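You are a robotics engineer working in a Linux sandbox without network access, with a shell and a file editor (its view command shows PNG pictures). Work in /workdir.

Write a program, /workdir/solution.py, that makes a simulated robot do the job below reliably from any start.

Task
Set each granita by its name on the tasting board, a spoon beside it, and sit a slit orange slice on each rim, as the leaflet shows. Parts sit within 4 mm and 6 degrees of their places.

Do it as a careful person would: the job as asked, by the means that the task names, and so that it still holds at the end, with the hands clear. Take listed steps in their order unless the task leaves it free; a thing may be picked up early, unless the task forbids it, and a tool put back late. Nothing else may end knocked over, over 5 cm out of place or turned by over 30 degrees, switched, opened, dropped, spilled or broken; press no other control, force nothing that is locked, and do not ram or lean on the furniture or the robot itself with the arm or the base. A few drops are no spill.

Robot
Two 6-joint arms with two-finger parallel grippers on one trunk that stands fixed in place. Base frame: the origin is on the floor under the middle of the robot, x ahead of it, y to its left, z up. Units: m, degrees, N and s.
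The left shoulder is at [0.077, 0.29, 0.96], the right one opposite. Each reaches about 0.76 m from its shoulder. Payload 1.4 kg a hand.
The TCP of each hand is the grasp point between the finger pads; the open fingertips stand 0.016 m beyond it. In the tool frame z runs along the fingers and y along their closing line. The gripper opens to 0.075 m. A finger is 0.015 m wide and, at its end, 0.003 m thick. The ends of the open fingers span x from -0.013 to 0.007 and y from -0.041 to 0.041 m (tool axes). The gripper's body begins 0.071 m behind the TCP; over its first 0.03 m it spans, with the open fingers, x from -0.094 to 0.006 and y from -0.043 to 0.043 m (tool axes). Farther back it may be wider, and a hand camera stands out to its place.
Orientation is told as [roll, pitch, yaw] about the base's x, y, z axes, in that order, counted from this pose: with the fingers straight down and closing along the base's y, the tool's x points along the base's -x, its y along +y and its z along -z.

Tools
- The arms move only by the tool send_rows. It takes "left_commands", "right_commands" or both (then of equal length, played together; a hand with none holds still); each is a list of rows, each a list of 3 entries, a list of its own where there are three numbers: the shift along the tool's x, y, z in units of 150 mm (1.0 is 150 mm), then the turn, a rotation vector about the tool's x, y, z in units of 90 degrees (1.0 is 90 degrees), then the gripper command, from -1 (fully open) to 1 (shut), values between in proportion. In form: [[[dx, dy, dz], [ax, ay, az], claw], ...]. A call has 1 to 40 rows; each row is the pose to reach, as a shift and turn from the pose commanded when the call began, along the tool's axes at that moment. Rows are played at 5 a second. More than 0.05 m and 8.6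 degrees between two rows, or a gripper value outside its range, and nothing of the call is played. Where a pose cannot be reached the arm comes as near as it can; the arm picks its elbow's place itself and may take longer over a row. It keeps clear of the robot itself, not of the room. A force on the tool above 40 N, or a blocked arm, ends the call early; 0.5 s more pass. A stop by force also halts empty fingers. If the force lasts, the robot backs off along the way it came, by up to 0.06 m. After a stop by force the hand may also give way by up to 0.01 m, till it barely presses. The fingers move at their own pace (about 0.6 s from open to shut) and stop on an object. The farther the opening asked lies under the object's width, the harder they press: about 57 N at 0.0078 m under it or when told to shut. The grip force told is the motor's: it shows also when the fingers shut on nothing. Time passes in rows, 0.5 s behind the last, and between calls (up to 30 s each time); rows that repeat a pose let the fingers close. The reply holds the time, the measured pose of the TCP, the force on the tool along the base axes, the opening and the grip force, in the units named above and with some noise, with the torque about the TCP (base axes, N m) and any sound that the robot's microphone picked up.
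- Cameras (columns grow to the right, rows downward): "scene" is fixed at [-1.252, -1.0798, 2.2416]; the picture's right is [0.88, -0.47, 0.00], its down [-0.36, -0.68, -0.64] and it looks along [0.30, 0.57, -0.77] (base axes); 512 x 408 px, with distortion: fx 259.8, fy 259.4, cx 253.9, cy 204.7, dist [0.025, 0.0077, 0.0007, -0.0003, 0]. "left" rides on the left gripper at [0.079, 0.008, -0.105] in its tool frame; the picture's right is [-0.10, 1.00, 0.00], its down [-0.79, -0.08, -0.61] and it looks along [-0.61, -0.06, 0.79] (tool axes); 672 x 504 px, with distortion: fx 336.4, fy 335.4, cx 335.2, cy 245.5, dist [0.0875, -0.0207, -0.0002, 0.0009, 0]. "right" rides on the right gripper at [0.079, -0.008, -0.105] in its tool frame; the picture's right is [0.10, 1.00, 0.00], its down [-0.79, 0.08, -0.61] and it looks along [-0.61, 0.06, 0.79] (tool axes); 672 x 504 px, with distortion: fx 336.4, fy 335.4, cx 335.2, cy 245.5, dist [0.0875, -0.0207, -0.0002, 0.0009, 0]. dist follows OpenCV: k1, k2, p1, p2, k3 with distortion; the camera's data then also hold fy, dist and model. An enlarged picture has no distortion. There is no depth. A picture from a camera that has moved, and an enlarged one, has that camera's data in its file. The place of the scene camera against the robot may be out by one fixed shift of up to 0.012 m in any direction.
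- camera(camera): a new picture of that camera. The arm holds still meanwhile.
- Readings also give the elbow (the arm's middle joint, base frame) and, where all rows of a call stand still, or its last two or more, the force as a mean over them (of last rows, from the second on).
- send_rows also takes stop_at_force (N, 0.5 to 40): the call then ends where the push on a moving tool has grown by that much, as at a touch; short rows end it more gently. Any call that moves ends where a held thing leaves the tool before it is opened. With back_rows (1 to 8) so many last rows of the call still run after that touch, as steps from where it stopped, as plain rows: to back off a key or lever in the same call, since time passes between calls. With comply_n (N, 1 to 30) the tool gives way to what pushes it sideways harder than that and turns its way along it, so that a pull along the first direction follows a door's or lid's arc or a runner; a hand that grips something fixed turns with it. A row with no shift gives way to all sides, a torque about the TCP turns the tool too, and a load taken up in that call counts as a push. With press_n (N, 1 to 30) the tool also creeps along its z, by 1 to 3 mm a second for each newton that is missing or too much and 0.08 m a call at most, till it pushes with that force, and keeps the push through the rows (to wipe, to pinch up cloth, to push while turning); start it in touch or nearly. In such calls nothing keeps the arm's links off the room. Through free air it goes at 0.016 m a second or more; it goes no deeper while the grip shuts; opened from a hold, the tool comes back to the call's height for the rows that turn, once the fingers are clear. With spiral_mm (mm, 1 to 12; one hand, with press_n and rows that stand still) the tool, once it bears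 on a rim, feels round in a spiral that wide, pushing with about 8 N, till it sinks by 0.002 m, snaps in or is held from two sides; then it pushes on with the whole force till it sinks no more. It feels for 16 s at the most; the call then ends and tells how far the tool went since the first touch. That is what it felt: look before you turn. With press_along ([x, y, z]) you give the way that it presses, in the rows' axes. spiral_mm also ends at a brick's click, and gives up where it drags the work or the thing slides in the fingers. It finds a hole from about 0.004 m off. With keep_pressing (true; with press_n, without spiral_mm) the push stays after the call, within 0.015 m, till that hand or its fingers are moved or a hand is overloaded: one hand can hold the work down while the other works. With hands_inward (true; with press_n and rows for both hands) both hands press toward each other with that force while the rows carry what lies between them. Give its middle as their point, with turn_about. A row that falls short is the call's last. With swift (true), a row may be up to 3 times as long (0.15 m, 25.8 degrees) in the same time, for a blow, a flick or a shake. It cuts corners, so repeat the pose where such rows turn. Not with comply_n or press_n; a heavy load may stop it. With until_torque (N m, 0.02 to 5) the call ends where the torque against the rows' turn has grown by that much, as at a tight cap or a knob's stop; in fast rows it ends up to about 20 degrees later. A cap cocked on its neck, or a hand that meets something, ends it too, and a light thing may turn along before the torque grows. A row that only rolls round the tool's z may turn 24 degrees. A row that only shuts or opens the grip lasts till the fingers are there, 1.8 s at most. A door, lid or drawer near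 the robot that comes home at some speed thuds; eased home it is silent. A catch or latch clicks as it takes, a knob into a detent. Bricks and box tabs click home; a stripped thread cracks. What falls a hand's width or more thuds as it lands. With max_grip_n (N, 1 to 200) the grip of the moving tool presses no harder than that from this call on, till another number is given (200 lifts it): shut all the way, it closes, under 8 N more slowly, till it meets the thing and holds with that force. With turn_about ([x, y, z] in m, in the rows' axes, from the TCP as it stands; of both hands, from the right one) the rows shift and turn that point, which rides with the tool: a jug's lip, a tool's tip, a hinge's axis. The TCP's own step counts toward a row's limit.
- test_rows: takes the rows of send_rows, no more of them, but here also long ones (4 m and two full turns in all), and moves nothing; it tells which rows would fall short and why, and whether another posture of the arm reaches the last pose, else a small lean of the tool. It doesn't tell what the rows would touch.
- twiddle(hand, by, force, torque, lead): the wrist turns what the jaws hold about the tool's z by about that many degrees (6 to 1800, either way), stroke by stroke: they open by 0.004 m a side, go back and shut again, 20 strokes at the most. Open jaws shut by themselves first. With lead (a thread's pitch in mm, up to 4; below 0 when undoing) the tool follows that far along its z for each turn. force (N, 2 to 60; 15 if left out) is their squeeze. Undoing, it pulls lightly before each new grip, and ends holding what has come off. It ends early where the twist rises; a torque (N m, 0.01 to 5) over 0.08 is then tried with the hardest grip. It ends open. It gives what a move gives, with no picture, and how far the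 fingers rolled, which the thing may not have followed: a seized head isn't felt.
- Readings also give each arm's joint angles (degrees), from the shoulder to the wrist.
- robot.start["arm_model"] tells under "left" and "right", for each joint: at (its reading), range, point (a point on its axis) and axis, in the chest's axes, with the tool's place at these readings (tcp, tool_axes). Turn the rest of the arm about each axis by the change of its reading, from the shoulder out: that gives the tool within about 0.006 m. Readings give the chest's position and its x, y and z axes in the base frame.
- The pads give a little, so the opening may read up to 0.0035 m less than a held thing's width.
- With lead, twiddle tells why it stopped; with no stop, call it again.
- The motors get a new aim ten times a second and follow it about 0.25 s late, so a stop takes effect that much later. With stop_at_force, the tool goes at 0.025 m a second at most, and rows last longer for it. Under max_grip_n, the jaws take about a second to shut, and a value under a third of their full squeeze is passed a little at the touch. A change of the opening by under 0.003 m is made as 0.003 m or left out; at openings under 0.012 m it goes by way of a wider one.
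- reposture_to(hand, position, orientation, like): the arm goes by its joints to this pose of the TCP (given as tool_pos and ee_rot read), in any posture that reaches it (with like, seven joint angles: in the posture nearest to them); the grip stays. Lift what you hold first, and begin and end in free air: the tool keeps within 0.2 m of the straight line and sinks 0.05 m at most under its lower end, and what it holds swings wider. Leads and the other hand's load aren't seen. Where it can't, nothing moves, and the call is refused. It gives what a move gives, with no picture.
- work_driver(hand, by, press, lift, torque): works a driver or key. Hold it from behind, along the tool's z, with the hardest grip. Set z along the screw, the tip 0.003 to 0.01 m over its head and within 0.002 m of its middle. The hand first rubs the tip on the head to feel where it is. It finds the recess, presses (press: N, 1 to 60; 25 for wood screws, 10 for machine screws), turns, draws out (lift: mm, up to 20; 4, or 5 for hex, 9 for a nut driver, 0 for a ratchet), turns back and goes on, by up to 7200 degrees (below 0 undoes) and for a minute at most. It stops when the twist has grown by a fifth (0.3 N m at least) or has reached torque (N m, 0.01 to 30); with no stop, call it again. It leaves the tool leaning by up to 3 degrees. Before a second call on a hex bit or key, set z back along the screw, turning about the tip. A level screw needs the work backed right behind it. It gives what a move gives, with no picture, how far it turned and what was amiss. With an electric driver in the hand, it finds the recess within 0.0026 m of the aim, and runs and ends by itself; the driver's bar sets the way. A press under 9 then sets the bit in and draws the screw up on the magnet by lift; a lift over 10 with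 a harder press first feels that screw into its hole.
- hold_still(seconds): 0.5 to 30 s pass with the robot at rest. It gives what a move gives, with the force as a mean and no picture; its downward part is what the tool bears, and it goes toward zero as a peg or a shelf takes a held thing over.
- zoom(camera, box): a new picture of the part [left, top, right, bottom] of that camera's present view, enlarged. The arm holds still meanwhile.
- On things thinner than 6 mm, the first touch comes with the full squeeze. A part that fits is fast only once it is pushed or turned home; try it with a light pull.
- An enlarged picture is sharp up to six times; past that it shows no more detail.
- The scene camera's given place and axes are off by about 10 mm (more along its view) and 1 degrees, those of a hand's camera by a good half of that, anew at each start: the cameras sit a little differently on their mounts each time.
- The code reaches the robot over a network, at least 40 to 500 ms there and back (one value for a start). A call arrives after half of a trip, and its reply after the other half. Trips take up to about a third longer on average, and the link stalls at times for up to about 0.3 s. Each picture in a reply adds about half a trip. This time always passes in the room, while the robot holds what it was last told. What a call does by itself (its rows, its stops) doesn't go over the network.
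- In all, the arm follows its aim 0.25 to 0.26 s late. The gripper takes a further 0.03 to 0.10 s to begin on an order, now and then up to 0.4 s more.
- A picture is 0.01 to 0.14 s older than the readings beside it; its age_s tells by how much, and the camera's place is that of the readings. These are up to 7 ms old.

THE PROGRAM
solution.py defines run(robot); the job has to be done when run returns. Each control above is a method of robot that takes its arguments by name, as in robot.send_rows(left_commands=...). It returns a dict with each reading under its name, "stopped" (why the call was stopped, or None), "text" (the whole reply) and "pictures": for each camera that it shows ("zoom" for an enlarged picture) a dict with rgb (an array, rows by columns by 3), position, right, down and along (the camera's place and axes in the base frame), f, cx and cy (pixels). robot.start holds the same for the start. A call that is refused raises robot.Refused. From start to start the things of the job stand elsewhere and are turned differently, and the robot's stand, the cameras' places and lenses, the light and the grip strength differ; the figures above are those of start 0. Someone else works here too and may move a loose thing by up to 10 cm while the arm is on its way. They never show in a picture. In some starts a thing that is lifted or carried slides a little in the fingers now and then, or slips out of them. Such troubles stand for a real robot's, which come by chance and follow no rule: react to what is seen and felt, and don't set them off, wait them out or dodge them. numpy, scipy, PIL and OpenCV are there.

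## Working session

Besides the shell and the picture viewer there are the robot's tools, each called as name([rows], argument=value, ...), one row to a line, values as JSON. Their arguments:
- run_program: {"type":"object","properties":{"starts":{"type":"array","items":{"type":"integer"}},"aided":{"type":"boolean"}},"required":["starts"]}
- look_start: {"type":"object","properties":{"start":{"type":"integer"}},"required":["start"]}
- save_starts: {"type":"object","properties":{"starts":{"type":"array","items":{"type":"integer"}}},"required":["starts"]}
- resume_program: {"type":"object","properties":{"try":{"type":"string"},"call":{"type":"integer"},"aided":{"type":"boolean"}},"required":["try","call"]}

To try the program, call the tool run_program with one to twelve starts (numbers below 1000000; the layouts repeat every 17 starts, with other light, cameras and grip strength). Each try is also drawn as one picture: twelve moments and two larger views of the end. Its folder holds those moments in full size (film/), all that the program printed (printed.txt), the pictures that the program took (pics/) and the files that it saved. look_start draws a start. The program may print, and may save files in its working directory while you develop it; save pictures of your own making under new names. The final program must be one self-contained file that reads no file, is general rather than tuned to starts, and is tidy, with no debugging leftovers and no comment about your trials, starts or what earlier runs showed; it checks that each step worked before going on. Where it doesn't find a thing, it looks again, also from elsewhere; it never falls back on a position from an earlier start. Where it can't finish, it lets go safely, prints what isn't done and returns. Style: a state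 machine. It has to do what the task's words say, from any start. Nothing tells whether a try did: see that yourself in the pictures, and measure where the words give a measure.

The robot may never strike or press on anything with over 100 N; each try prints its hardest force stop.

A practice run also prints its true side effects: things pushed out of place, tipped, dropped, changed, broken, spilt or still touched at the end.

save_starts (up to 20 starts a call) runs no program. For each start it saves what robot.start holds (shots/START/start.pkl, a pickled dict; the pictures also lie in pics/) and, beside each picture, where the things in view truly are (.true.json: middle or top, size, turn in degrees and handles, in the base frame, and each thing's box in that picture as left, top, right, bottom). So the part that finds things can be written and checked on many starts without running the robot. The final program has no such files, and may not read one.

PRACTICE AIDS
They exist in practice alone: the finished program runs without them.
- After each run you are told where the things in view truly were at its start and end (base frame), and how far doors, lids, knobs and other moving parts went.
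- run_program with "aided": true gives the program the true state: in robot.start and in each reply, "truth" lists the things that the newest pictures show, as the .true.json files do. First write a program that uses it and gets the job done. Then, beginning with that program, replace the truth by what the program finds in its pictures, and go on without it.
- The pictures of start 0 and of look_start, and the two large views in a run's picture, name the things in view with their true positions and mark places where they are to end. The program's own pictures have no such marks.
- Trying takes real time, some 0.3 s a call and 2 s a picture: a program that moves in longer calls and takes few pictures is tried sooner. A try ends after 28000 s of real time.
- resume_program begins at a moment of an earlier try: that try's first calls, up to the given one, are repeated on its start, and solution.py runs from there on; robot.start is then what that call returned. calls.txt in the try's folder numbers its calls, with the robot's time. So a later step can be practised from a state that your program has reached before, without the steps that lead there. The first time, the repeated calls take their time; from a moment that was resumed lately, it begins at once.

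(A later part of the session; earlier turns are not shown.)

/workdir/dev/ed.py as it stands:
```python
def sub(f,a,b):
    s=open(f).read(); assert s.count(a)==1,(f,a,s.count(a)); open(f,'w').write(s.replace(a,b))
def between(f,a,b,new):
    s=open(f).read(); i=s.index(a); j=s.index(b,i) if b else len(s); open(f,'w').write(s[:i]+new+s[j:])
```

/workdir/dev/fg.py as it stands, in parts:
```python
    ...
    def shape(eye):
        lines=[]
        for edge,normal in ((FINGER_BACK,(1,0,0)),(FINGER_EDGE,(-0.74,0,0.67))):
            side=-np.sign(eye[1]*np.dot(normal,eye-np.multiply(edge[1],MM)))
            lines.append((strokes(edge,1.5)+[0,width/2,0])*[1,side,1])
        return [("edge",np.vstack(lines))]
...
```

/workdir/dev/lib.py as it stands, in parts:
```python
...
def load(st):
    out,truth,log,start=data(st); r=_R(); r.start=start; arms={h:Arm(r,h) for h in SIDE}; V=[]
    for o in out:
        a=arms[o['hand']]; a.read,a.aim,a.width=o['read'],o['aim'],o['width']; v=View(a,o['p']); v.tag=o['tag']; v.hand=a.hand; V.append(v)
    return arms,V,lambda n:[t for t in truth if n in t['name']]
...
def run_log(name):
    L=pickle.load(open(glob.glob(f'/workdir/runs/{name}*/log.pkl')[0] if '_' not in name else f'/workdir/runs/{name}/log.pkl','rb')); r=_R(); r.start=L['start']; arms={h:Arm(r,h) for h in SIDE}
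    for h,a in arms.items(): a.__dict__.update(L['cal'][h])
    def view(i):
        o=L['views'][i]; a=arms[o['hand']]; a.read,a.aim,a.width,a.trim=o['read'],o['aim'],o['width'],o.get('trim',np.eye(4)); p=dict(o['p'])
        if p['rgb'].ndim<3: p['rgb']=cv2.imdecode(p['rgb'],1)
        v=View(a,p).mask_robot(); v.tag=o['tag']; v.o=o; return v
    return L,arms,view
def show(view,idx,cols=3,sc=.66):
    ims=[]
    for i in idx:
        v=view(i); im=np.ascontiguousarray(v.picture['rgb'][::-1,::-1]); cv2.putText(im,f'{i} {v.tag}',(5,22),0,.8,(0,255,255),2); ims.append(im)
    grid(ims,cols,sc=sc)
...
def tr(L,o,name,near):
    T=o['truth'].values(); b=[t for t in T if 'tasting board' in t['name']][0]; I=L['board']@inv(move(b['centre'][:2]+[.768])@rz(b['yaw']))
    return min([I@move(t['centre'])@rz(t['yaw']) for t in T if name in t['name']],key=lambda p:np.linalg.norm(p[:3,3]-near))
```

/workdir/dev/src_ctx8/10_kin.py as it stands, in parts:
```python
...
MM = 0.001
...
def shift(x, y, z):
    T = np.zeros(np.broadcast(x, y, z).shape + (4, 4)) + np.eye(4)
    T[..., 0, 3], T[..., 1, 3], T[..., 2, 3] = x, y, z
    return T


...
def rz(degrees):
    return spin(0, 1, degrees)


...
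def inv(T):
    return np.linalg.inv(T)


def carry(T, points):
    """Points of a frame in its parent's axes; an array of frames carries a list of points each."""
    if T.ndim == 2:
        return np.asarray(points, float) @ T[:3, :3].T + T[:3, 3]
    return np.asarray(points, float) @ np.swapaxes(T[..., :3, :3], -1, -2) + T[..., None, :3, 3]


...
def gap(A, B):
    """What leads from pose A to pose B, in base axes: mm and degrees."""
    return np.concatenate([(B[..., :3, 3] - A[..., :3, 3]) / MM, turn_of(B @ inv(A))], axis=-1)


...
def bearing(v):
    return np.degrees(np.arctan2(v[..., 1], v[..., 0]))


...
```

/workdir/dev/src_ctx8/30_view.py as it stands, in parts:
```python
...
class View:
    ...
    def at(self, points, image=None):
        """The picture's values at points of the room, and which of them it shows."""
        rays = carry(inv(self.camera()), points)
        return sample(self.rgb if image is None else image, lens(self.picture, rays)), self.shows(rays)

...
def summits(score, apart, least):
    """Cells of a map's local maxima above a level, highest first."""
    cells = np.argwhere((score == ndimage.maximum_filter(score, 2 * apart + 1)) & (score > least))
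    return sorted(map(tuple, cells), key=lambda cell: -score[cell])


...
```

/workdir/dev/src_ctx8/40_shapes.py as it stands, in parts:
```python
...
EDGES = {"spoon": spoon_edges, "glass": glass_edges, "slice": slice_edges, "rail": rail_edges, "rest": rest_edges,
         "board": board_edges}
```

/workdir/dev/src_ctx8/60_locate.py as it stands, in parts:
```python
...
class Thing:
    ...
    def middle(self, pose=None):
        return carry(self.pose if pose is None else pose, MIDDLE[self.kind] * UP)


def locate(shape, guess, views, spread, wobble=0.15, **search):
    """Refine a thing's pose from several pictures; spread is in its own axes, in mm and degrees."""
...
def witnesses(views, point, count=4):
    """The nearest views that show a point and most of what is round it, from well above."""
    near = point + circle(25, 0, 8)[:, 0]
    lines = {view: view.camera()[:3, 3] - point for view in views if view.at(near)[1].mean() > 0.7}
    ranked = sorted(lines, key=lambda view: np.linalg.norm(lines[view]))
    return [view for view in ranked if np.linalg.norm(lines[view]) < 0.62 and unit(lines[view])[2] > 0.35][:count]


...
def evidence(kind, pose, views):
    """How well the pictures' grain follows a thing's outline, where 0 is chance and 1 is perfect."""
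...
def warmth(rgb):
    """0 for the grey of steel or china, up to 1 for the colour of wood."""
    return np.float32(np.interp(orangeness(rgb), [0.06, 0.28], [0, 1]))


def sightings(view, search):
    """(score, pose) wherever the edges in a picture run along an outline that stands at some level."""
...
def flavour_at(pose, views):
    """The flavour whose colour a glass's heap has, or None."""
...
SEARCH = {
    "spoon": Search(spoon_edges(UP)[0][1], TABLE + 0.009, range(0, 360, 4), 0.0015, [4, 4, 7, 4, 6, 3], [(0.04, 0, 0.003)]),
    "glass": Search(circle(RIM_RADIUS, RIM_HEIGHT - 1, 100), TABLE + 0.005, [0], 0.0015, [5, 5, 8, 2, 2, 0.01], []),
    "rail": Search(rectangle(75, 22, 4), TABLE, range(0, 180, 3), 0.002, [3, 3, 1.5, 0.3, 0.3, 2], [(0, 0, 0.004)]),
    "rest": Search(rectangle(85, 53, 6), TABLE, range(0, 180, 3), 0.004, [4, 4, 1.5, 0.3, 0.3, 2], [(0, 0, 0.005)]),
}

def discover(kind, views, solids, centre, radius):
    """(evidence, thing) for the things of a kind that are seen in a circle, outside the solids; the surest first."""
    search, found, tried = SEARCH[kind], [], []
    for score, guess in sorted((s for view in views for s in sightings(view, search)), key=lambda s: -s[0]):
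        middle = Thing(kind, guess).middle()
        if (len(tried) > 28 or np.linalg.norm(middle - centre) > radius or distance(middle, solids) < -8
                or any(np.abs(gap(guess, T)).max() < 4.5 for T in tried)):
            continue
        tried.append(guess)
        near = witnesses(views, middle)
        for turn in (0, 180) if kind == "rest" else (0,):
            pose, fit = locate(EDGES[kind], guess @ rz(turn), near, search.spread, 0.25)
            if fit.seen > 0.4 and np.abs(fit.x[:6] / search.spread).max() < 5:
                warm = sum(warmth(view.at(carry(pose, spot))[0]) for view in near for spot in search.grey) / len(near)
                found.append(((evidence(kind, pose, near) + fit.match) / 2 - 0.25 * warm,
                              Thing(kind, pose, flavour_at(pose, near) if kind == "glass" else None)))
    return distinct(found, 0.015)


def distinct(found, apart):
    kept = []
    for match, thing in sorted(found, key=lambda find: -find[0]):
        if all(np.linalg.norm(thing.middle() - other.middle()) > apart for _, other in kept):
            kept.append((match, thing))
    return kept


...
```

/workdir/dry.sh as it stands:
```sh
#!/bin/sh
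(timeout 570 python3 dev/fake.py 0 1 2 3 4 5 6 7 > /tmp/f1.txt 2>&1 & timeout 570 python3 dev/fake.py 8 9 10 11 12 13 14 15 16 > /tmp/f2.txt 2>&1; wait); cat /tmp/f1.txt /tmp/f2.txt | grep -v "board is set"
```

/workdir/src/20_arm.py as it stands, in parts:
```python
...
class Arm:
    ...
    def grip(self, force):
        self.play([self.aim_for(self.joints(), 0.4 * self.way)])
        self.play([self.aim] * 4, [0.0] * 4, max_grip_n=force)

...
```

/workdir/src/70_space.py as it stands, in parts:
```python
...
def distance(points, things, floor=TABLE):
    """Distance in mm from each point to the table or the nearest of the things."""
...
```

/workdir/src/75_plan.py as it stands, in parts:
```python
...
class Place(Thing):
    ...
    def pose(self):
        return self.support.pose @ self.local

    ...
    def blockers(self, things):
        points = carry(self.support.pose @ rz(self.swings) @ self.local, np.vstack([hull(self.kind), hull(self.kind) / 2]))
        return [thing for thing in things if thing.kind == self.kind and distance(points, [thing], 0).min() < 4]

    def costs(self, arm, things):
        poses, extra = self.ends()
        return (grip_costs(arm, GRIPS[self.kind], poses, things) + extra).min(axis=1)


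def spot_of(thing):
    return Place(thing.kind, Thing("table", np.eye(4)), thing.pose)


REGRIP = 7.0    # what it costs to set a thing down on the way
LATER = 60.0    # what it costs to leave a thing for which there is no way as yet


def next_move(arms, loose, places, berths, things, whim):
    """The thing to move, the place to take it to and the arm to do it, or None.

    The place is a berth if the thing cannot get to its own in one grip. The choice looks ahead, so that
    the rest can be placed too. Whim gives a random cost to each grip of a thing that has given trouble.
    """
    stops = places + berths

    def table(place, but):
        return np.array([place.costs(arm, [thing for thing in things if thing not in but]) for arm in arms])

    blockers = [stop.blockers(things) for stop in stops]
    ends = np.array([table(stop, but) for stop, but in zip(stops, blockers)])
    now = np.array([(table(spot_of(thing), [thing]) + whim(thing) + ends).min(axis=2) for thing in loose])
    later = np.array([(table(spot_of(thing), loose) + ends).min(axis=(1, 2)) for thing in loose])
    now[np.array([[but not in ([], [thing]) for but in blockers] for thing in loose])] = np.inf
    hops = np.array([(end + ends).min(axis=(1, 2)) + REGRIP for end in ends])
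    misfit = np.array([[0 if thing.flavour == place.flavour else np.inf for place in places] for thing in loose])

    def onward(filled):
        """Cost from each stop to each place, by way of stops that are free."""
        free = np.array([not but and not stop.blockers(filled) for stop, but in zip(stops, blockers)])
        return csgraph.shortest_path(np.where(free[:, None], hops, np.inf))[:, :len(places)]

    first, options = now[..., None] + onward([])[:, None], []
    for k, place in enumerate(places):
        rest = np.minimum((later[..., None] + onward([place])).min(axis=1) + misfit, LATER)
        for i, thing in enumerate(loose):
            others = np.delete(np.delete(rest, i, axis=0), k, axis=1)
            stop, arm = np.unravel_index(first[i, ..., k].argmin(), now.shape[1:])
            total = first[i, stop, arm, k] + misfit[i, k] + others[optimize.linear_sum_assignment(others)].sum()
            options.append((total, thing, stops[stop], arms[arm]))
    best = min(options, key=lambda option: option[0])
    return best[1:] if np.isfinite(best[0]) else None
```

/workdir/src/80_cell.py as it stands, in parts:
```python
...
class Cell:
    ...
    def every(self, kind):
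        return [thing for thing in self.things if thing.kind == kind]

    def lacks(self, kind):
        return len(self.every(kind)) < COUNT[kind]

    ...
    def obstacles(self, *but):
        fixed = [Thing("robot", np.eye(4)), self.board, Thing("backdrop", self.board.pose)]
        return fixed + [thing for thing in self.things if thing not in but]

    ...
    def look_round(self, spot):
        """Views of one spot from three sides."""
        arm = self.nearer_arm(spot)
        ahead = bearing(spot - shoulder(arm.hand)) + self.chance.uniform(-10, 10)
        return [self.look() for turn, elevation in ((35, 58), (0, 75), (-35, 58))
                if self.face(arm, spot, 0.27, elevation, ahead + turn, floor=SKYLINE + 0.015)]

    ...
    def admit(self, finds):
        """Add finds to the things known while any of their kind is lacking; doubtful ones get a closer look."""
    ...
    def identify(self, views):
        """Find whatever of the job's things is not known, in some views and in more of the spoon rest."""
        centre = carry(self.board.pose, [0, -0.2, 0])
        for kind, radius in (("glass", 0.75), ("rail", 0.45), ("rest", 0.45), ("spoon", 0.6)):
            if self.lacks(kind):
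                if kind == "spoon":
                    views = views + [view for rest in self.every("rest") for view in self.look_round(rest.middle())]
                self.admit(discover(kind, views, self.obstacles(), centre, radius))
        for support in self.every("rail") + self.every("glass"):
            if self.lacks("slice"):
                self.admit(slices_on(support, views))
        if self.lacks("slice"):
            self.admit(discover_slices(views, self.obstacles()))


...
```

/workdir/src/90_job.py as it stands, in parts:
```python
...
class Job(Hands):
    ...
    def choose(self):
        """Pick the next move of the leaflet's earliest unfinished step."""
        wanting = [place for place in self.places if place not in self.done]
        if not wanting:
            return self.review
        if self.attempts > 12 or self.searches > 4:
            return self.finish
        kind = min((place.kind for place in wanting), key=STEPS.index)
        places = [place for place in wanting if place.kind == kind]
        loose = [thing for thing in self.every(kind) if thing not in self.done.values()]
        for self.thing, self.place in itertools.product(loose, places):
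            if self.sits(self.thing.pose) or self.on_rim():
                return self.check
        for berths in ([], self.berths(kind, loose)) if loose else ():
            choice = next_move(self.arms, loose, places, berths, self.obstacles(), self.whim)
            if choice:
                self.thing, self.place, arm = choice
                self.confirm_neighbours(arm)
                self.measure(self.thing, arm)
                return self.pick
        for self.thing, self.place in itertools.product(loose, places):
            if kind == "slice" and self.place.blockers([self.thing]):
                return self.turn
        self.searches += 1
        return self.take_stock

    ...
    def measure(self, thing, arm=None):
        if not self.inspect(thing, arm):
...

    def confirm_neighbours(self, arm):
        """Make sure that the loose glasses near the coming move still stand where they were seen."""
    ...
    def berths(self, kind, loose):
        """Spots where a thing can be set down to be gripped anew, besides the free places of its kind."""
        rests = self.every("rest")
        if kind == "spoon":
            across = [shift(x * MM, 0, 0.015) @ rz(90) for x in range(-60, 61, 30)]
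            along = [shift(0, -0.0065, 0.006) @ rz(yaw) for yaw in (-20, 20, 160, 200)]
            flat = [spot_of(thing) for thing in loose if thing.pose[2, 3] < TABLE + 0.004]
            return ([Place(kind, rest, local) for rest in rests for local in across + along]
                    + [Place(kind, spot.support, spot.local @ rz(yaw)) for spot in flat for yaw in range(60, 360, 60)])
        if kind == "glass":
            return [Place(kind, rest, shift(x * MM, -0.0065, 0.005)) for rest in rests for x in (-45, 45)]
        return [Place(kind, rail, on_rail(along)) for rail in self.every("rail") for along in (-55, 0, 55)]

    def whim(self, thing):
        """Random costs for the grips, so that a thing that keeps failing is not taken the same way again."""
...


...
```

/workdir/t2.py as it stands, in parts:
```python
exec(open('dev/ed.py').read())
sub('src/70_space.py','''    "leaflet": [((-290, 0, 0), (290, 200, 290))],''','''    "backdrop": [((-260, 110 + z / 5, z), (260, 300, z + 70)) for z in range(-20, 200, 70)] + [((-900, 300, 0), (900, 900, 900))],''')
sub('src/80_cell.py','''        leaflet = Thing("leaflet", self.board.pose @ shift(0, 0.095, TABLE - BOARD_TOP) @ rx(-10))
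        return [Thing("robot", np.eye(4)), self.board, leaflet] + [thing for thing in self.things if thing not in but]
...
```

```bash
cd /workdir && cat > dev/f11.py <<'EOF'
src=open('dev/fake.py').read()
head,tail=src.split('PATIENCE=3')
exec(head)
_nm=next_move
def next_move(arms,loose,places,berths,things,whim):
    r=_nm(arms,loose,places,berths,things,whim)
    if len(loose)==1 and loose[0].kind=='spoon':
        t=loose[0]
        print('spoon at',t.pose[:3,3],bearing(t.pose[:3,0]),'berths',len(berths),'->',r and (r[1].pose[:3,3],bearing(r[1].pose[:3,0]),r[2].hand))
        oth=[x for x in things if x is not t]
        for a in arms:
            c0=spot_of(t).costs(a,oth); c1=places[0].costs(a,oth); print('  ',a.hand,np.isfinite(c0).sum(),np.isfinite(c1).sum(),(c0+c1).min())
        if berths:
          for b in berths:
            print('     b',b.pose[:3,3],round(bearing(b.pose[:3,0])),len(b.blockers(things)),[(round((spot_of(t).costs(a,oth)+b.costs(a,oth)).min(),1),round((places[0].costs(a,oth)+b.costs(a,oth)).min(),1)) for a in arms])
          if not r: sys.exit()
    return r
exec('PATIENCE=3'+tail)
EOF
python3 dev/f11.py 11 | sed 's/np.float64//g'; python3 - <<'EOF'
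exec(open('/workdir/dev/lib.py').read())
LAY=pickle.load(open('/workdir/dev/layouts.pkl','rb'))
for t in LAY[11]: print(t[0],t[1][:3,3],round(bearing(t[1][:3,0])),t[2:])
EOF
```

```text
spoon at [ 0.5  -0.12  0.76] 166.0 berths 0 -> None
   left 60 31 inf
   right 164 0 inf
spoon at [ 0.5  -0.12  0.76] 166.0 berths 9 -> (array([ 0.52, -0.21,  0.76]), (108.0), 'right')
   left 60 31 inf
   right 164 0 inf
     b [ 0.53 -0.15  0.77] -2 0 [((inf), (5.7)), ((inf), (inf))]
     b [ 0.53 -0.18  0.77] -2 0 [((inf), (14.8)), ((inf), (inf))]
     b [ 0.53 -0.21  0.77] -2 0 [((inf), (inf)), ((inf), (inf))]
     b [ 0.53 -0.24  0.77] -2 0 [((inf), (inf)), ((inf), (inf))]
     b [ 0.53 -0.27  0.77] -2 0 [((inf), (inf)), ((inf), (inf))]
     b [ 0.52 -0.21  0.76] -112 0 [((inf), (inf)), ((3.2), (inf))]
     b [ 0.52 -0.21  0.76] -72 0 [((inf), (14.5)), ((3.5), (inf))]
     b [ 0.52 -0.21  0.76] 68 0 [((inf), (inf)), ((25.2), (inf))]
     b [ 0.52 -0.21  0.76] 108 0 [((9.5), (inf)), ((3.3), (inf))]
spoon at [ 0.52 -0.21  0.76] 108.0 berths 0 -> None
   left 6 31 inf
   right 404 0 inf
spoon at [ 0.52 -0.21  0.76] 108.0 berths 9 -> None
   left 6 31 inf
   right 404 0 inf
     b [ 0.53 -0.15  0.77] -2 1 [((inf), (5.7)), ((1.7), (inf))]
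     b [ 0.53 -0.18  0.77] -2 1 [((inf), (14.8)), ((1.7), (inf))]
     b [ 0.53 -0.21  0.77] -2 1 [((inf), (inf)), ((1.7), (inf))]
     b [ 0.53 -0.24  0.77] -2 1 [((inf), (inf)), ((1.7), (inf))]
     b [ 0.53 -0.27  0.77] -2 1 [((inf), (inf)), ((1.7), (inf))]
     b [ 0.52 -0.21  0.76] -112 1 [((inf), (inf)), ((2.8), (inf))]
     b [ 0.52 -0.21  0.76] -72 1 [((inf), (14.5)), ((3.1), (inf))]
     b [ 0.52 -0.21  0.76] 68 1 [((inf), (inf)), ((3.0), (inf))]
     b [ 0.52 -0.21  0.76] 108 1 [((9.9), (inf)), ((3.0), (inf))]
board [ 0.69 -0.    0.77] -90 (None,)
rail [0.52 0.09 0.75] -72 (None,)
rest [ 0.53 -0.21  0.75] -92 (None,)
spoon [ 0.5  -0.12  0.76] 166 (None,)
spoon [ 0.53 -0.19  0.76] -2 (None,)
spoon [ 0.53 -0.23  0.76] -2 (None,)
spoon [ 0.53 -0.27  0.76] -2 (None,)
glass [ 0.49 -0.38  0.75] -21 ('passion fruit',)
glass [0.79 0.33 0.75] 171 ('raspberry',)
glass [ 0.71 -0.34  0.75] 152 ('mint',)
glass [0.61 0.31 0.75] -87 ('coffee',)
slice [0.5  0.14 0.78] 18 (None,)
slice [0.52 0.1  0.78] 18 (None,)
slice [0.53 0.07 0.78] 18 (None,)
slice [0.54 0.04 0.78] 18 (None,)
```

```bash
cd /workdir && cat dev/ed.py && python3 - <<'EOF'
exec(open('dev/ed.py').read())
s=open('src/75_plan.py').read()
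a=s.index('REGRIP = 7.0')
s=s[:a]+'''REGRIP = 7.0    # what it costs to set a thing down on the way
BERTH = 14.0    # what it costs more if that is not at another's place
LATER = 120.0   # what it costs to leave a thing for which there is no way as yet


def next_move(arms, loose, places, berths, things, whim):
    """The thing to move, the place to take it to and the arm to do it, or None.

    The place is another's or a berth if the thing cannot get to its own in one grip. The choice looks ahead,
    so that the rest can be placed too. Whim gives a random cost to each grip of a thing that has given trouble.
    """
    def table(place, but):
        return np.array([place.costs(arm, [thing for thing in things if thing not in but]) for arm in arms])

    stops = places + berths
    blockers = [stop.blockers(things) for stop in stops]
    ends = np.array([table(stop, but) + BERTH / 2 * (stop in berths) for stop, but in zip(stops, blockers)])
    hops = np.array([(end + ends).min(axis=(1, 2)) + REGRIP for end in ends])

    def ways(thing, grips, filled):
        """What it costs to bring a thing to each place (last axis), by its first stop and the arm that takes it there."""
        free = np.array([but in ([], [thing]) and not stop.blockers(filled) for stop, but in zip(stops, blockers)])
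        onward = csgraph.shortest_path(np.where(free[:, None], hops, np.inf))[:, None, :len(places)]
        first = np.where(free[:, None], (grips + ends).min(axis=2), np.inf)
        return first[..., None] + onward + [0 if place.flavour == thing.flavour else np.inf for place in places]

    later = {thing: table(spot_of(thing), loose) for thing in loose}
    options = []
    for thing in loose:
        now = ways(thing, table(spot_of(thing), [thing]) + whim(thing), [])
        for k, place in enumerate(places):
            rest = [np.delete(ways(other, later[other], [place]).min(axis=(0, 1)), k) for other in loose if other is not thing]
            rest = np.minimum(np.reshape(rest, (len(loose) - 1, len(places) - 1)), LATER)
            stop, arm = np.unravel_index(now[..., k].argmin(), now.shape[:2])
            options.append((now[stop, arm, k] + rest[optimize.linear_sum_assignment(rest)].sum(), thing, stops[stop], arms[arm]))
    best = min(options, key=lambda option: option[0])
    return best[1:] if np.isfinite(best[0]) else None
'''
open('/tmp/75_new.py','w').write(s)
EOF
```

```text
def sub(f,a,b):
    s=open(f).read(); assert s.count(a)==1,(f,a,s.count(a)); open(f,'w').write(s.replace(a,b))
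def between(f,a,b,new):
    s=open(f).read(); i=s.index(a); j=s.index(b,i) if b else len(s); open(f,'w').write(s[:i]+new+s[j:])
```

```bash
cd /workdir && cp /tmp/75_new.py src/75_plan.py && python3 - <<'EOF'
exec(open('dev/ed.py').read())
f='src/75_plan.py'
sub(f,'''        first = np.where(free[:, None], (grips + ends).min(axis=2), np.inf)
        return first[..., None] + onward + [0 if place.flavour == thing.flavour else np.inf for place in places]
''','''        return (grips + ends).min(axis=2)[..., None] + onward + [0 if place.flavour == thing.flavour else np.inf for place in places]
''')
sub(f,'''        now = ways(thing, table(spot_of(thing), [thing]) + whim(thing), [])
''','''        now = ways(thing, table(spot_of(thing), [thing]) + whim(thing), [])
        now[[but not in ([], [thing]) for but in blockers]] = np.inf
''')
f='src/90_job.py'
sub(f,'''        for berths in ([], self.berths(kind, loose)) if loose else ():
            choice = next_move(self.arms, loose, places, berths, self.obstacles(), self.whim)
            if choice:
                self.thing, self.place, arm = choice
                self.confirm_neighbours(arm)
                self.measure(self.thing, arm)
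                return self.pick
''','''        choice = loose and next_move(self.arms, loose, places, self.berths(kind, loose), self.obstacles(), self.whim)
        if choice:
            self.thing, self.place, arm = choice
            self.confirm_neighbours(arm)
            self.measure(self.thing, arm)
            return self.pick
''')
EOF
./dry.sh | sed 's/ \[[0-9,.]*\]//g'
```

```text
0 sp2r/35 sp1r/41 sp0l/42 sp3r/35 gl0r/59 gl2r/54 gl1l/54 gl3r/50 gl1l/54 sl1l25/63 >r60 sl0l20/63 >l55 sl2l40/63 >r45 sl3r40/56 >r45 calls 519 rows 4915 pics 202 74s
1 noview sp0l/41 sp3r/12 sp1r/0 sp2r/0 slow3 slow4 gl0r/34 gl2r/35 gl3l/59 gl1l/65 sl1r0/33 sl3r0/24 sl0r0/43 sl2r0/23 calls 421 rows 4041 pics 176 75s
2 sp3r/29 sp2r/35 sp0r/53 sp1r/41 gl0r/64 gl2r/45 gl1l/49 gl3r/55 gl1l/50 sl2l25/63 >r45 sl1l20/59 >l70 sl0l20/59 >l45 sl3r45/51 >r45 calls 510 rows 4856 pics 200 47s
3 sp0l/48 sp3r/41 sp1r/47 spbr/12 sp2r/41 gl0r/69 gl2r/55 gl3r/60 gl1l/64 sl1l35/63 >r70 sl2r60/63 >r75 sl0l30/63 TURN >l65 sl3r45/63 >r70 calls 556 rows 5273 pics 203 38s
4 sp0l/42 sp3r/35 sp2r/35 sp1r/41 gl0r/59 gl2r/45 gl3r/55 gl1l/54 sl0l20/63 >l55 sl1l25/63 >r60 sl2l40/63 >r45 sl3r40/59 >r45 calls 494 rows 4695 pics 191 36s
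5 sp0r/42 sp2r/35 sp1r/35 sp3r/35 gl0l/49 gl1l/59 gl3r/55 gl0r/54 gl2r/40 sl1l30/63 >r50 sl0l20/63 >l70 sl3r35/55 >r45 sl2r45/59 >r45 calls 494 rows 4676 pics 202 43s
6 sp3r/35 sp2r/35 sp0l/41 sp1r/41 gl1r/54 gl0l/55 gl2r/44 gl3r/60 gl1l/54 sl0l20/63 >l50 sl1l20/63 >l70 sl2l35/63 >r50 sl3r45/55 >r45 calls 500 rows 4663 pics 200 43s
7 sp0l/41 sp2r/35 sp3r/35 sp1r/47 gl1r/54 gl2l/64 gl0l/50 gl1l/60 gl3r/45 gl2r/60 sl1l25/59 >r70 sl2l35/63 >r50 sl0l25/59 >l55 sl3r45/63 >r45 calls 550 rows 5253 pics 219 46s
8 sp3r/35 sp2r/35 sp0l/42 sp1r/41 gl0r/64 gl2r/45 gl3r/50 gl1l/54 sl0l20/63 >l60 sl1l25/63 >r60 sl2l45/63 >r50 sl3r45/51 >r50 calls 488 rows 4632 pics 189 57s
9 sp2r/35 sp3r/35 spbr/29 sp1r/37 sp0r/42 gl0r/64 gl2r/60 gl1l/49 gl3r/55 gl1l/50 sl1l20/63 >l70 sl2l30/63 >r50 sl0l20/59 >l45 sl3r45/55 >r45 calls 539 rows 5213 pics 211 69s
10 sp1l/53 sp0l/35 sp3r/41 sp2r/53 gl2r/59 gl0l/64 gl2l/64 slow3 gl1l/55 gl3r/60 gl2r/59 sl1l35/63 TURN >l65 sl0l40/59 >l75 sl2l40/63 >r75 sl3r65/63 >r75 calls 570 rows 5436 pics 218 58s
11 sp3r/41 sp1r/48 spbr/36 spbr/23 sp0l/42 sp2r/47 gl2r/59 gl0l/64 gl2l/64 gl1l/65 gl3r/60 gl2r/59 sl0l35/63 >l70 sl1l35/63 TURN >l65 sl2l40/63 >r75 sl3r60/63 >r75 calls 607 rows 5754 pics 232 44s
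12 sp2r/35 sp0l/35 sp1r/41 spbr/36 sp3r/29 gl0r/64 gl2r/40 gl3r/55 gl1l/49 sl1l20/63 >l70 sl2l30/63 >r45 sl0l20/63 >l45 sl3r45/51 >r45 calls 509 rows 4856 pics 200 46s
13 sp2r/35 sp0l/42 sp3r/35 sp1r/41 gl1r/54 gl0l/50 gl1l/55 gl2r/44 gl3r/55 sl2l30/63 >r50 sl0l20/63 >l45 sl1l20/63 >l70 sl3r45/59 >r45 calls 504 rows 4758 pics 200 43s
14 sp1r/35 sp2r/35 sp3r/35 sp0r/41 gl0r/54 gl1l/59 gl2r/65 gl3r/50 sl1l20/63 >r50 sl3r35/59 >r45 sl0l15/63 >l60 sl2r45/63 >r45 calls 476 rows 4519 pics 185 39s
15 sp0l/41 sp1l/47 sp3r/41 sp2r/47 gl2r/59 gl0l/64 gl2r/59 gl3r/55 gl1l/54 sl0l40/63 >l75 sl1l35/63 TURN >l65 sl2l45/63 >r70 sl3r60/63 >r75 calls 544 rows 5142 pics 203 37s
16 sp0l/42 sp2r/35 sp3r/35 sp1r/41 gl1r/54 gl2l/59 gl0l/50 gl1l/50 gl3r/45 gl2r/45 sl2l30/63 >r50 sl1l20/63 >l70 sl0l25/55 >l50 sl3r45/55 >r45 calls 544 rows 5164 pics 221 43s
```

```bash
cd /workdir && grep -l "discover(" dev/*.py; ls -t dev | head -12; grep -n "find spoon\|known" runs/018_start66/log.txt | head -30 | cut -c1-150
```

```text
dev/det.py
dev/det2.py
f11.py
fake.py
log.py
t5.py
t4.py
exp9.py
t2.py
t3.py
src_ctx8
D.pkl
t1.py
R.npy
16:    find spoon  0.51 [ 102.6 -157.7    0.5] yaw83.0 tilt2.7 | true [ 103.7 -156.2    0. ] y83 t2
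17:    find spoon  0.34 [ -96.9 -183.1  -14. ] yaw4.5 tilt2.1 | true [ 103.7 -156.2    0. ] y83 t2
18:    find spoon  0.32 [  77.3 -146.7  -17.2] yaw81.5 tilt7.3 | true [ 103.7 -156.2    0. ] y83 t2
19:    find spoon  0.32 [-108.2 -169.9   -6.3] yaw-13.5 tilt8.6 | true [ 103.7 -156.2    0. ] y83 t2
20:    find spoon  0.31 [ 222.  -174.6   -1.8] yaw71.5 tilt5.0 | true [ 223.  -170.1    0. ] y83 t2
21:    find spoon  0.31 [177.  -91.8  -2.4] yaw-168.5 tilt5.8 | true [ 183.9 -165.8    0. ] y83 t2
28:    known {'glass': 4, 'rail': 1, 'rest': 1, 'spoon': 1, 'slice': 4} cpu52
72:    find spoon  0.58 [206.5   2.6  -0.3] yaw89.8 tilt1.9 | true [206.    3.6   0. ] y90 t2
73:    find spoon  0.56 [ 183.  -167.1    0.9] yaw82.8 tilt1.5 | true [ 183.9 -165.8    0. ] y83 t2
74:    find spoon  0.38 [ 226.  -171.1   -2.9] yaw78.9 tilt8.3 | true [ 223.  -170.1    0. ] y83 t2
75:    find spoon  0.35 [ 232.5 -163.6  -14.9] yaw85.6 tilt8.2 | true [ 223.  -170.1    0. ] y83 t2
76:    find spoon  0.35 [ -99.4 -168.6  -12.4] yaw-10.2 tilt8.7 | true [ 103.7 -156.2    0. ] y83 t2
77:    find spoon  0.32 [ 142.7 -166.8    0.6] yaw83.7 tilt9.2 | true [ 143.8 -160.5    0. ] y83 t2
87:    known {'spoon': 3, 'glass': 4, 'rail': 1, 'rest': 1, 'slice': 4} cpu50
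195:    find spoon  0.58 [206.9   0.3   2. ] yaw89.9 tilt3.9 | true [206.    3.6   0. ] y90 t2
196:    find spoon  0.55 [90.1  0.3  2. ] yaw89.6 tilt1.0 | true [90.   1.6  0. ] y90 t2
197:    find spoon  0.43 [83.2 11.9 -5.5] yaw84.3 tilt1.4 | true [90.   1.6  0. ] y90 t2
198:    find spoon  0.38 [ 141.8 -167.3   -2.3] yaw85.2 tilt4.4 | true [ 143.8 -160.5    0. ] y83 t2
199:    find spoon  0.37 [-33.5  -8.2  -5.1] yaw-76.4 tilt7.3 | true [-27.   -0.5   0. ] y91 t2
200:    find spoon  0.32 [ 200.8 -145.7   -7. ] yaw-5.3 tilt5.0 | true [ 182.9 -165.8    0. ] y83 t2
209:    known {'spoon': 4, 'glass': 4, 'rail': 1, 'rest': 1, 'slice': 4} cpu53
267:    known {'spoon': 4, 'glass': 4, 'rail': 1, 'rest': 1, 'slice': 4} cpu25
418:    known {'spoon': 4, 'glass': 4, 'rail': 1, 'rest': 1, 'slice': 4} cpu24
528:    known {'spoon': 4, 'glass': 4, 'rail': 1, 'rest': 1, 'slice': 4} cpu19
686:    known {'spoon': 4, 'glass': 4, 'slice': 4, 'rail': 1, 'rest': 1} cpu19
716:    known {'spoon': 4, 'glass': 4, 'slice': 4, 'rail': 1, 'rest': 1} cpu18
```

```bash
cd /workdir && cat > dev/rs.py <<'EOF'
exec(open('/workdir/dev/lib.py').read())
L,arms,view=run_log(sys.argv[1]); V=L['views']
idx=[i for i,v in enumerate(V) if v['tag'].startswith('take_stock')]
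print([(i,V[i]['call']) for i in idx[:30]])
show(view,list(map(int,sys.argv[2:])),2,1) if sys.argv[2:] else 0
EOF
python3 dev/rs.py 018_start66; sed -n 1,28p runs/018_start66/log.txt | cut -c1-140 | grep -v find
```

```text
[(24, 59), (25, 61), (26, 63), (27, 65), (28, 67), (29, 69), (30, 72), (31, 77), (32, 79), (33, 81), (34, 83), (35, 85), (36, 87), (37, 89), (38, 93), (39, 95), (40, 97), (41, 100), (42, 102), (43, 104), (57, 153), (58, 155), (59, 157), (60, 159), (61, 161), (62, 163), (63, 165), (64, 170), (65, 172), (66, 174)]
[0] survey 
[57] take_stock 
   fitted board [31, 25, 27, 35] m0.83 s0.55 [-0.1 -0.3  0.5  0.1 -0.1 -0. ] 
   inspect spoon [41, 42] m0.38 s1.00 [-2.9  0.1 -2.5  3.9  2.2 -4.4] [ -99.7 -183.4  -16.4] yaw0.1 tilt6.1 | true [ 103.7 -156.2    0. ] y8
   inspect spoon [41, 42, 43] m0.42 s1.00 [-4.9 -1.  -1.1  5.  -0.3 -6.8] [-101.7 -184.8  -15. ] yaw-2.3 tilt5.7 | true [ 103.7 -156.2    0.
    known {'glass': 4, 'rail': 1, 'rest': 1, 'spoon': 1, 'slice': 4} cpu52
```

```bash
cd /workdir && python3 dev/rs.py 018_start66 38 39 40 27 >/dev/null
```

```text
(no output)
```

View /workdir/m.png

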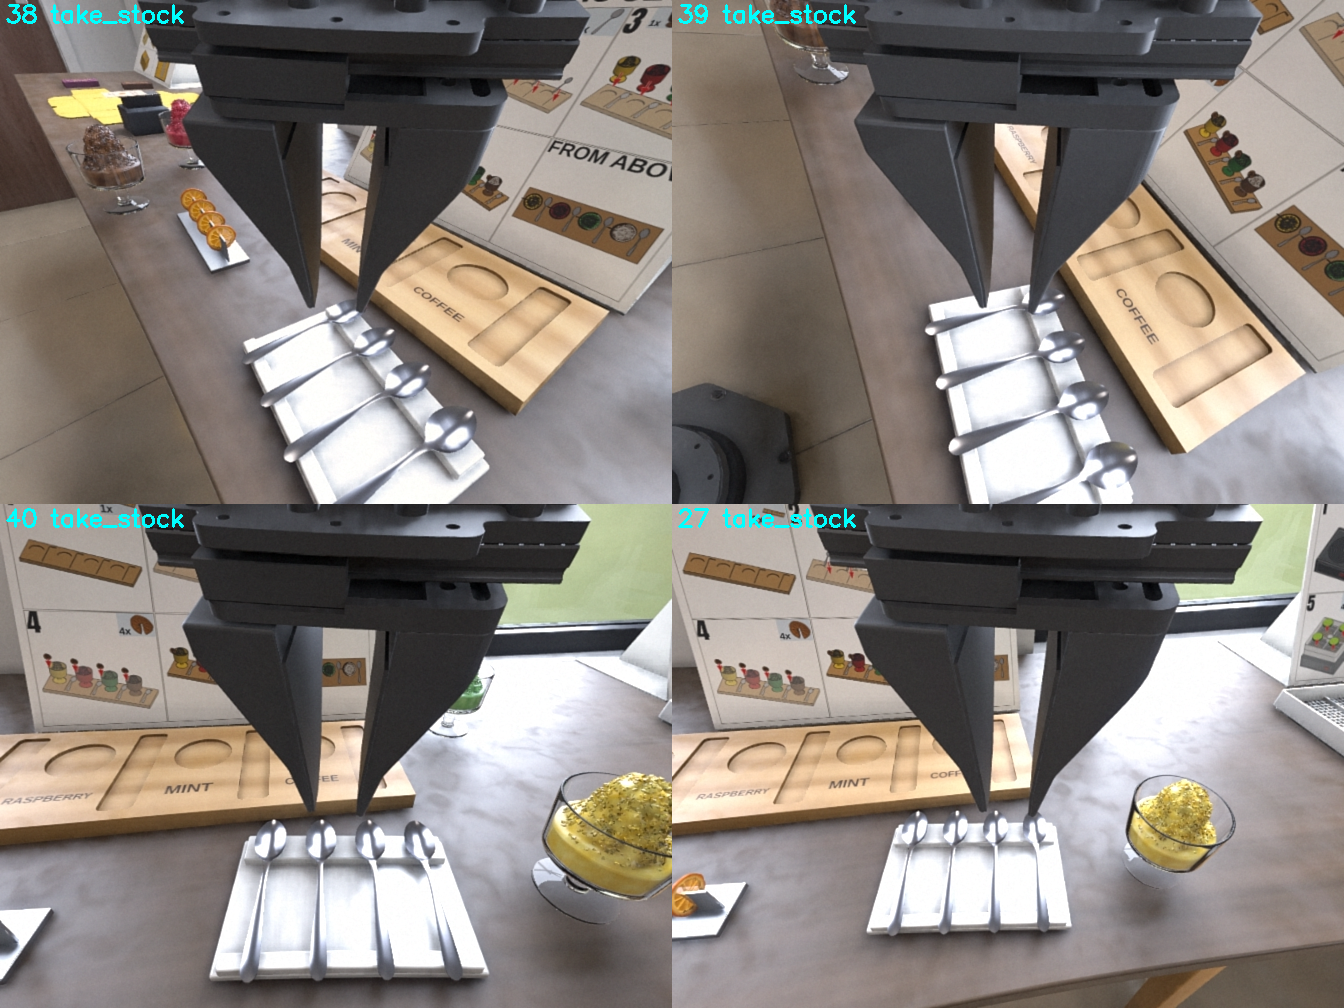

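```bash
cd /workdir && grep -n "def summits" -A8 src/*.py; grep -n "def on_rail" -B12 -A6 src/*.py; cat > dev/rs.py <<'EOF'
exec(open('/workdir/dev/lib.py').read())
np.set_printoptions(precision=1)
for d in sorted(glob.glob(f'/workdir/runs/{sys.argv[1]}_*')):
    L,arms,view=run_log(os.path.basename(d)); V=L['views']; B=L['board']
    idx=[i for i,v in enumerate(V) if v['tag'].startswith('take_stock') and v['p']['f']<400 and i<60][:17]
    W=[view(i) for i in idx]; c=carry(B,[0,-.2,0]); sol=[Thing('robot',np.eye(4)),Thing('board',B)]
    sc,rest=discover('rest',W[:14],sol,c,.45)[0]
    poses=rest.pose@shift(np.arange(-80,81,2)*MM,0,.015)@rz(90); near=witnesses(W,rest.middle())
    s=np.array([evidence('spoon',p,near) for p in poses])
    out=[]
    for cell in summits(s,6,.1)[:5]:
        nr=witnesses(W,poses[cell][:3,3]); p,f=locate(EDGES['spoon'],poses[cell],nr,SEARCH['spoon'].spread,.25)
        out.append('%d:%.2f>%.2f %s'%(-80+2*cell[0],s[cell],(evidence('spoon',p,nr)+f.match)/2,f.x[:3]))
    print(d[-2:],'%.2f'%sc,*out,flush=True)
EOF
(python3 dev/rs.py 017 > /tmp/a.txt 2>&1 & python3 dev/rs.py '01[68]' > /tmp/b.txt 2>&1; wait); cat /tmp/a.txt /tmp/b.txt
```

```text
src/30_view.py:120:def summits(score, apart, least):
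src/30_view.py-121-    """Cells of a map's local maxima above a level, highest first."""
src/30_view.py-122-    cells = np.argwhere((score == ndimage.maximum_filter(score, 2 * apart + 1)) & (score > least))
src/30_view.py-123-    return sorted(map(tuple, cells), key=lambda cell: -score[cell])
src/30_view.py-124-
src/30_view.py-125-
src/30_view.py-126-def strokes(corners, step):
src/30_view.py-127-    """Short strokes (pairs of points, m) spaced along a polyline that is given in mm."""
src/30_view.py-128-    corners = np.array(corners, float)
src/40_shapes.py-106-    return shift((SLOT[0] + k * PITCH) * MM, SLOT[1] * MM, (1.4 - HOLLOW) * MM) @ rz(90)
src/40_shapes.py-107-
src/40_shapes.py-108-
src/40_shapes.py-109-def recess_pose(k):
src/40_shapes.py-110-    return shift((RECESS[0] + k * PITCH) * MM, RECESS[1] * MM, -HOLLOW * MM)
src/40_shapes.py-111-
src/40_shapes.py-112-
src/40_shapes.py-113-# A slice's z is its normal and its slit opens toward -y.
src/40_shapes.py-114-SLICE_RADIUS, SLIT_END = 16, 3
src/40_shapes.py-115-ON_RIM = shift(-(RIM_RADIUS - 0.4) * MM, 0, (RIM_HEIGHT - SLIT_END) * MM) @ rx(90)
src/40_shapes.py-116-
src/40_shapes.py-117-
src/40_shapes.py:118:def on_rail(along):
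src/40_shapes.py-119-    return shift(along * MM, 0, (34 - SLIT_END) * MM) @ rz(90) @ rx(90)
src/40_shapes.py-120-
src/40_shapes.py-121-
src/40_shapes.py-122-def slice_edges(eye):
src/40_shapes.py-123-    """The peel's silhouette, and the slit if a face is turned to the eye."""
src/40_shapes.py-124-    lines = circle(SLICE_RADIUS - 1.2, 0, 48, span=(-72, 252))
51 0.59 20:0.41>0.58 [ 0.2 -0.5 -0.9] 60:0.40>0.59 [ 0.2 -0.4 -0.7] -60:0.39>0.60 [ 0.7  0.1 -0.4] -20:0.38>0.58 [ 0.5 -0.3 -0.4] -80:0.16>0.30 [  1.2   7.2 -10.6]
52 0.51 -22:0.39>0.60 [ 1.8 -0.7 -0.1] 60:0.34>0.57 [0.8 0.8 0. ] 20:0.33>0.57 [ 1.1  0.9 -0.3]
53 0.57 -20:0.34>0.56 [ 1.1 -0.7 -0.9] 60:0.33>0.53 [ 0.4 -0.6 -0.7] 20:0.32>0.56 [ 1.3 -1.1 -1.5]
54 0.60 20:0.44>0.60 [ 1.5  0.  -0.6] -20:0.39>0.57 [ 0.8 -0.6 -1.2] -60:0.38>0.58 [ 1.  -0.  -0.2] 72:0.10>0.23 [ -2.3  -7.5 -11.7]
55 0.53 20:0.47>0.67 [ 0.3 -0.6 -1.5] 60:0.44>0.64 [ 0.3 -0.6 -1.6] -20:0.43>0.66 [ 0.7 -0.2 -1.7] -60:0.37>0.65 [ 0.3  0.  -1.1] -80:0.11>0.30 [ 4.   1.7 -7.2]
56 0.61 -20:0.38>0.61 [ 1.   0.  -0.5] 20:0.36>0.61 [ 1.1  0.  -0.3] -60:0.35>0.59 [ 0.9  0.1 -0.3] 76:0.15>0.26 [ 3.  -1.  -3.5]
57 0.59 20:0.42>0.60 [ 0.8 -0.5 -1.5] -20:0.40>0.57 [ 0.8 -0.5 -1.8] -60:0.33>0.54 [ 0.5 -0.  -1. ] 68:0.13>0.21 [-2.8 -6.8  0.4]
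58 0.57 -20:0.39>0.59 [ 1.4  0.1 -0.9] 20:0.36>0.58 [ 1.5 -0.  -0.9] 60:0.31>0.52 [ 1.2 -0.4 -1.5]
59 0.59 60:0.40>0.63 [ 1.1  0.4 -0.5] 20:0.39>0.64 [ 1.4  0.5 -0.3] -20:0.36>0.64 [0.9 0.1 0.2] -60:0.28>0.61 [ 0.7  0.1 -0.6]
60 0.53 20:0.26>0.46 [ 1.8 -1.4 -1.6] -20:0.25>0.49 [ 1.4 -0.8 -0.3] 60:0.24>0.49 [ 1.1 -1.2 -1.8]
61 0.58 -20:0.28>0.51 [ 1.  -0.6  0.1] 20:0.25>0.55 [ 1.6 -1.3 -1.4] 60:0.25>0.55 [ 1.7 -1.4 -1.7]
62 0.55 60:0.34>0.53 [ 1.2 -0.3 -1.4] -20:0.32>0.54 [ 1.2 -0.1 -1.4] 20:0.31>0.53 [ 1.1 -0.2 -1.5] -78:0.15>0.31 [ -2.1   3.5 -11. ]
34 0.62 60:0.38>0.57 [ 0.9 -0.1 -0.8] 20:0.38>0.55 [ 0.7 -0.3 -0.6] -20:0.33>0.55 [ 0.4 -0.4 -0.1] -60:0.32>0.55 [ 0.8 -0.3 -0.5] -80:0.14>0.31 [  5.1   5.2 -13.3]
35 0.54 60:0.38>0.62 [0.6 0.4 0.6] -20:0.36>0.61 [0.5 0.3 0.1] 20:0.34>0.60 [0.6 0.4 0.4]
37 0.62 20:0.36>0.59 [ 1.9  0.4 -0.6] -20:0.32>0.59 [ 0.9 -0.3 -0.7] -60:0.24>0.55 [ 1.   0.1 -0.4]
44 0.55 62:0.31>0.57 [ 1.4 -0.1 -2.9] -18:0.29>0.57 [ 1.7  0.5 -3.3] 22:0.29>0.57 [ 1.5  0.1 -2.9] -76:0.14>0.24 [  4.4   6.2 -10.5]
63 0.60 20:0.43>0.64 [-0.3 -0.6 -1.2] -20:0.42>0.64 [-0.3 -0.6 -1. ] -60:0.31>0.58 [-0.2 -0.8 -0.7]
64 0.54 -18:0.30>0.55 [ 0.2  1.4 -1.4] 20:0.30>0.53 [ 0.5 -0.7 -1.8] 60:0.29>0.51 [ 0.5 -0.6 -1.5] -58:0.26>0.55 [ 0.3  1.5 -1.7] -78:0.14>0.26 [ 6.1  0.2 -5.6]
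65 0.59 60:0.46>0.68 [ 0.  -0.4 -0.8] 20:0.45>0.68 [ 0.2 -0.4 -0.9] -20:0.41>0.65 [ 0.4 -0.6 -0.5] -60:0.41>0.66 [ 0.2 -0.8 -0. ]
66 0.58 60:0.39>0.54 [ 0.3  0.1 -1.5] -20:0.39>0.55 [-0.2  0.3 -1.3] 20:0.38>0.55 [-0.2  0.2 -1.3] -60:0.34>0.51 [-0.2  0.6 -0.8]
```

```bash
cd /workdir && python3 - <<'EOF'
exec(open('dev/ed.py').read())
f='src/60_locate.py'
between(f,'def discover(kind','def distinct(','''def weigh(kind, guess, views):
    """(evidence, thing) for a thing that is fitted to the pictures near a guess."""
    search, near = SEARCH[kind], witnesses(views, Thing(kind, guess).middle())
    pose, fit = locate(EDGES[kind], guess, near, search.spread, 0.25)
    if fit.seen < 0.4 or np.abs(fit.x[:6] / search.spread).max() > 5:
        return 0.0, Thing(kind, guess)
    warm = sum(warmth(view.at(carry(pose, spot))[0]) for view in near for spot in search.grey) / len(near)
    return ((evidence(kind, pose, near) + fit.match) / 2 - 0.25 * warm,
            Thing(kind, pose, flavour_at(pose, near) if kind == "glass" else None))


def discover(kind, views, known, centre, radius):
    """(evidence, thing) for the things of a kind that are seen in a circle, apart from those known; the surest first."""
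    tried, alike = [], [thing for thing in known if thing.kind == kind]
    for _, guess in sorted((s for view in views for s in sightings(view, SEARCH[kind])), key=lambda s: -s[0]):
        middle = Thing(kind, guess).middle()
        if (np.linalg.norm(middle - centre) < radius and distance(middle, known) > -8 and distance(middle, alike, 0) > 6
                and all(np.abs(gap(guess, pose)).max() > 4.5 for pose in tried)):
            tried.append(guess)
    turns = (0, 180) if kind == "rest" else (0,)
    return distinct([weigh(kind, guess @ rz(turn), views) for guess in tried[:28] for turn in turns], 0.015)


def spoons_on(rest, views):
    """(evidence, thing) for the spoons that lie across a rest."""
    poses, near = rest.pose @ across_rest(np.arange(-80, 81, 2)), witnesses(views, rest.middle())
    scores = np.array([evidence("spoon", pose, near) for pose in poses])
    return distinct([weigh("spoon", poses[cell], views) for cell in summits(scores, 6, 0.17)], 0.015)


''')
sub('src/40_shapes.py','''def recess_pose(k):''','''def across_rest(along):
    return shift(along * MM, 0.001, 0.014) @ rz(90)


def recess_pose(k):''')
sub('src/90_job.py','across = [shift(x * MM, 0, 0.015) @ rz(90) for x in range(-60, 61, 30)]','across = [shift(0, 0, 0.001) @ across_rest(x) for x in range(-60, 61, 30)]')
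between('src/80_cell.py','        centre = carry(self.board.pose, [0, -0.2, 0])','        for support in self.every("rail") + self.every("glass"):','''        centre = carry(self.board.pose, [0, -0.2, 0])
        for kind, radius in (("glass", 0.75), ("rail", 0.45), ("rest", 0.45), ("spoon", 0.6)):
            for rest in self.every("rest") * (kind == "spoon" and self.lacks(kind)):
                views = views + self.look_round(rest.middle())
                self.admit(spoons_on(rest, views))
            if self.lacks(kind):
                self.admit(discover(kind, views, self.obstacles(), centre, radius))
''')
EOF
cat > dev/rs.py <<'EOF'
exec(open('/workdir/dev/lib.py').read())
np.set_printoptions(precision=0)
for d in sorted(glob.glob(f'/workdir/runs/{sys.argv[1]}')):
    L,arms,view=run_log(os.path.basename(d)); V=L['views']; B=L['board']
    idx=[i for i,v in enumerate(V) if v['tag'].startswith('take_stock') and v['p']['f']<400 and i<60][:17]
    W=[view(i) for i in idx]; c=carry(B,[0,-.2,0]); sol=[Thing('robot',np.eye(4)),Thing('board',B)]
    sc,rest=discover('rest',W[:14],sol,c,.45)[0]
    F=spoons_on(rest,W); G=discover('spoon',W,sol+[rest]+[t for s,t in F],c,.6)
    print(d[-2:],['%.2f'%s for s,t in F],*['%.2f %s e%.0f'%(s,carry(inv(B),t.middle())/MM,np.linalg.norm(tr(L,W[-1].o,'tasting spoon',t.middle())[:3,3]-t.middle())/MM) for s,t in G[:3]],flush=True)
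EOF
(python3 dev/rs.py '017_start5*' > /tmp/a.txt 2>&1 & (python3 dev/rs.py '01[68]_*'; python3 dev/rs.py '017_start6*') > /tmp/b.txt 2>&1; wait); cat /tmp/a.txt /tmp/b.txt
```

```text
51 ['0.60', '0.59', '0.58', '0.58', '0.27'] 0.41 [-166.  146.   -3.] e390 0.40 [ 188. -180.   -5.] e7 0.37 [ 121. -229.  -10.] e58
52 ['0.60', '0.57', '0.57'] 0.59 [  19. -221.  -11.] e2 0.39 [ 169. -172.   -3.] e5 0.31 [-235. -322.   -3.] e273
53 ['0.56', '0.56', '0.53'] 0.53 [  75. -193.   -6.] e2 0.44 [267. 288.  -4.] e461 0.33 [-84.  94.  -8.] e329
54 ['0.60', '0.58', '0.57'] 0.65 [ 268. -142.  -12.] e3 0.59 [ 102. -171.    2.] e2 0.32 [  92. -228.   -6.] e58
55 ['0.67', '0.66', '0.65', '0.64'] 0.55 [ 170. -184.    2.] e3 0.34 [  25. -154.   -4.] e26 0.29 [  21. -175.  -12.] e34
56 ['0.61', '0.60', '0.58'] 0.53 [ 182. -169.   -6.] e2 0.36 [109.  98.  -7.] e276 0.31 [ 170. -190.   -7.] e24
57 ['0.60', '0.57', '0.54'] 0.50 [ 156. -218.   -5.] e2 0.31 [  83. -232.   -6.] e58 0.30 [ 159. -188.   -5.] e32
58 ['0.59', '0.58', '0.52'] 0.64 [ -14. -157.  -13.] e2 0.56 [ 104. -170.    1.] e1 0.37 [ 189. -190.  -11.] e15
59 ['0.64', '0.64', '0.63', '0.62'] 0.50 [ 132. -183.   -1.] e2 0.36 [ 177. -185.   -9.] e11 0.28 [  26. -175.    3.] e26
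34 ['0.57', '0.55', '0.55', '0.55'] 0.56 [ 183. -183.    1.] e3 0.41 [-165.  150.   -3.] e394 0.38 [ 118. -231.   -2.] e60
35 ['0.62', '0.61', '0.60'] 0.54 [  18. -222.  -12.] e1 0.28 [  25. -146.   -4.] e67 0.27 [  75. -166.  -13.] e19
37 ['0.59', '0.59', '0.55'] 0.60 [ 269. -143.  -13.] e2 0.36 [ 105. -172.   -2.] e4 0.30 [ 131. -225.   -1.] e61
44 ['0.57', '0.57', '0.57'] 0.61 [  68. -185.  -10.] e1 0.32 [ 108. -232.   -6.] e59 0.31 [ -92. -193.    0.] e159
63 ['0.64', '0.64', '0.59'] 0.63 [ 254. -160.  -12.] e3 0.33 [ 85. 100.  -5.] e284 0.33 [ 136. -166.   -5.] e25
64 ['0.55', '0.55', '0.53', '0.51'] 0.52 [ 213. -179.    0.] e2 0.32 [ 149. -226.   -8.] e59 0.31 [ -84. -154.  -12.] e179
65 ['0.68', '0.68', '0.66', '0.65'] 0.66 [ -32. -185.    3.] e3 0.41 [-179.  303.   -9.] e509 0.39 [  92. -182.   -6.] e9
66 ['0.55', '0.55', '0.54', '0.51'] 0.34 [ -97. -183.  -13.] e203 0.32 [  77. -147.  -16.] e32 0.32 [-108. -170.   -5.] e212
60 ['0.49', '0.49', '0.46'] 0.55 [  43. -202.   -3.] e3 0.34 [ 128. -239.   -0.] e57 0.34 [  33. -187.   -7.] e18
61 ['0.55', '0.55', '0.51'] 0.55 [  68. -185.   -8.] e2 0.37 [ 140. -177.   -4.] e7 0.35 [ 112. -231.  -10.] e57
62 ['0.54', '0.53', '0.53'] 0.51 [ 117. -185.   -8.] e3 0.38 [ 271. -160.   -5.] e7 0.36 [ 122. -162.  -10.] e21
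```

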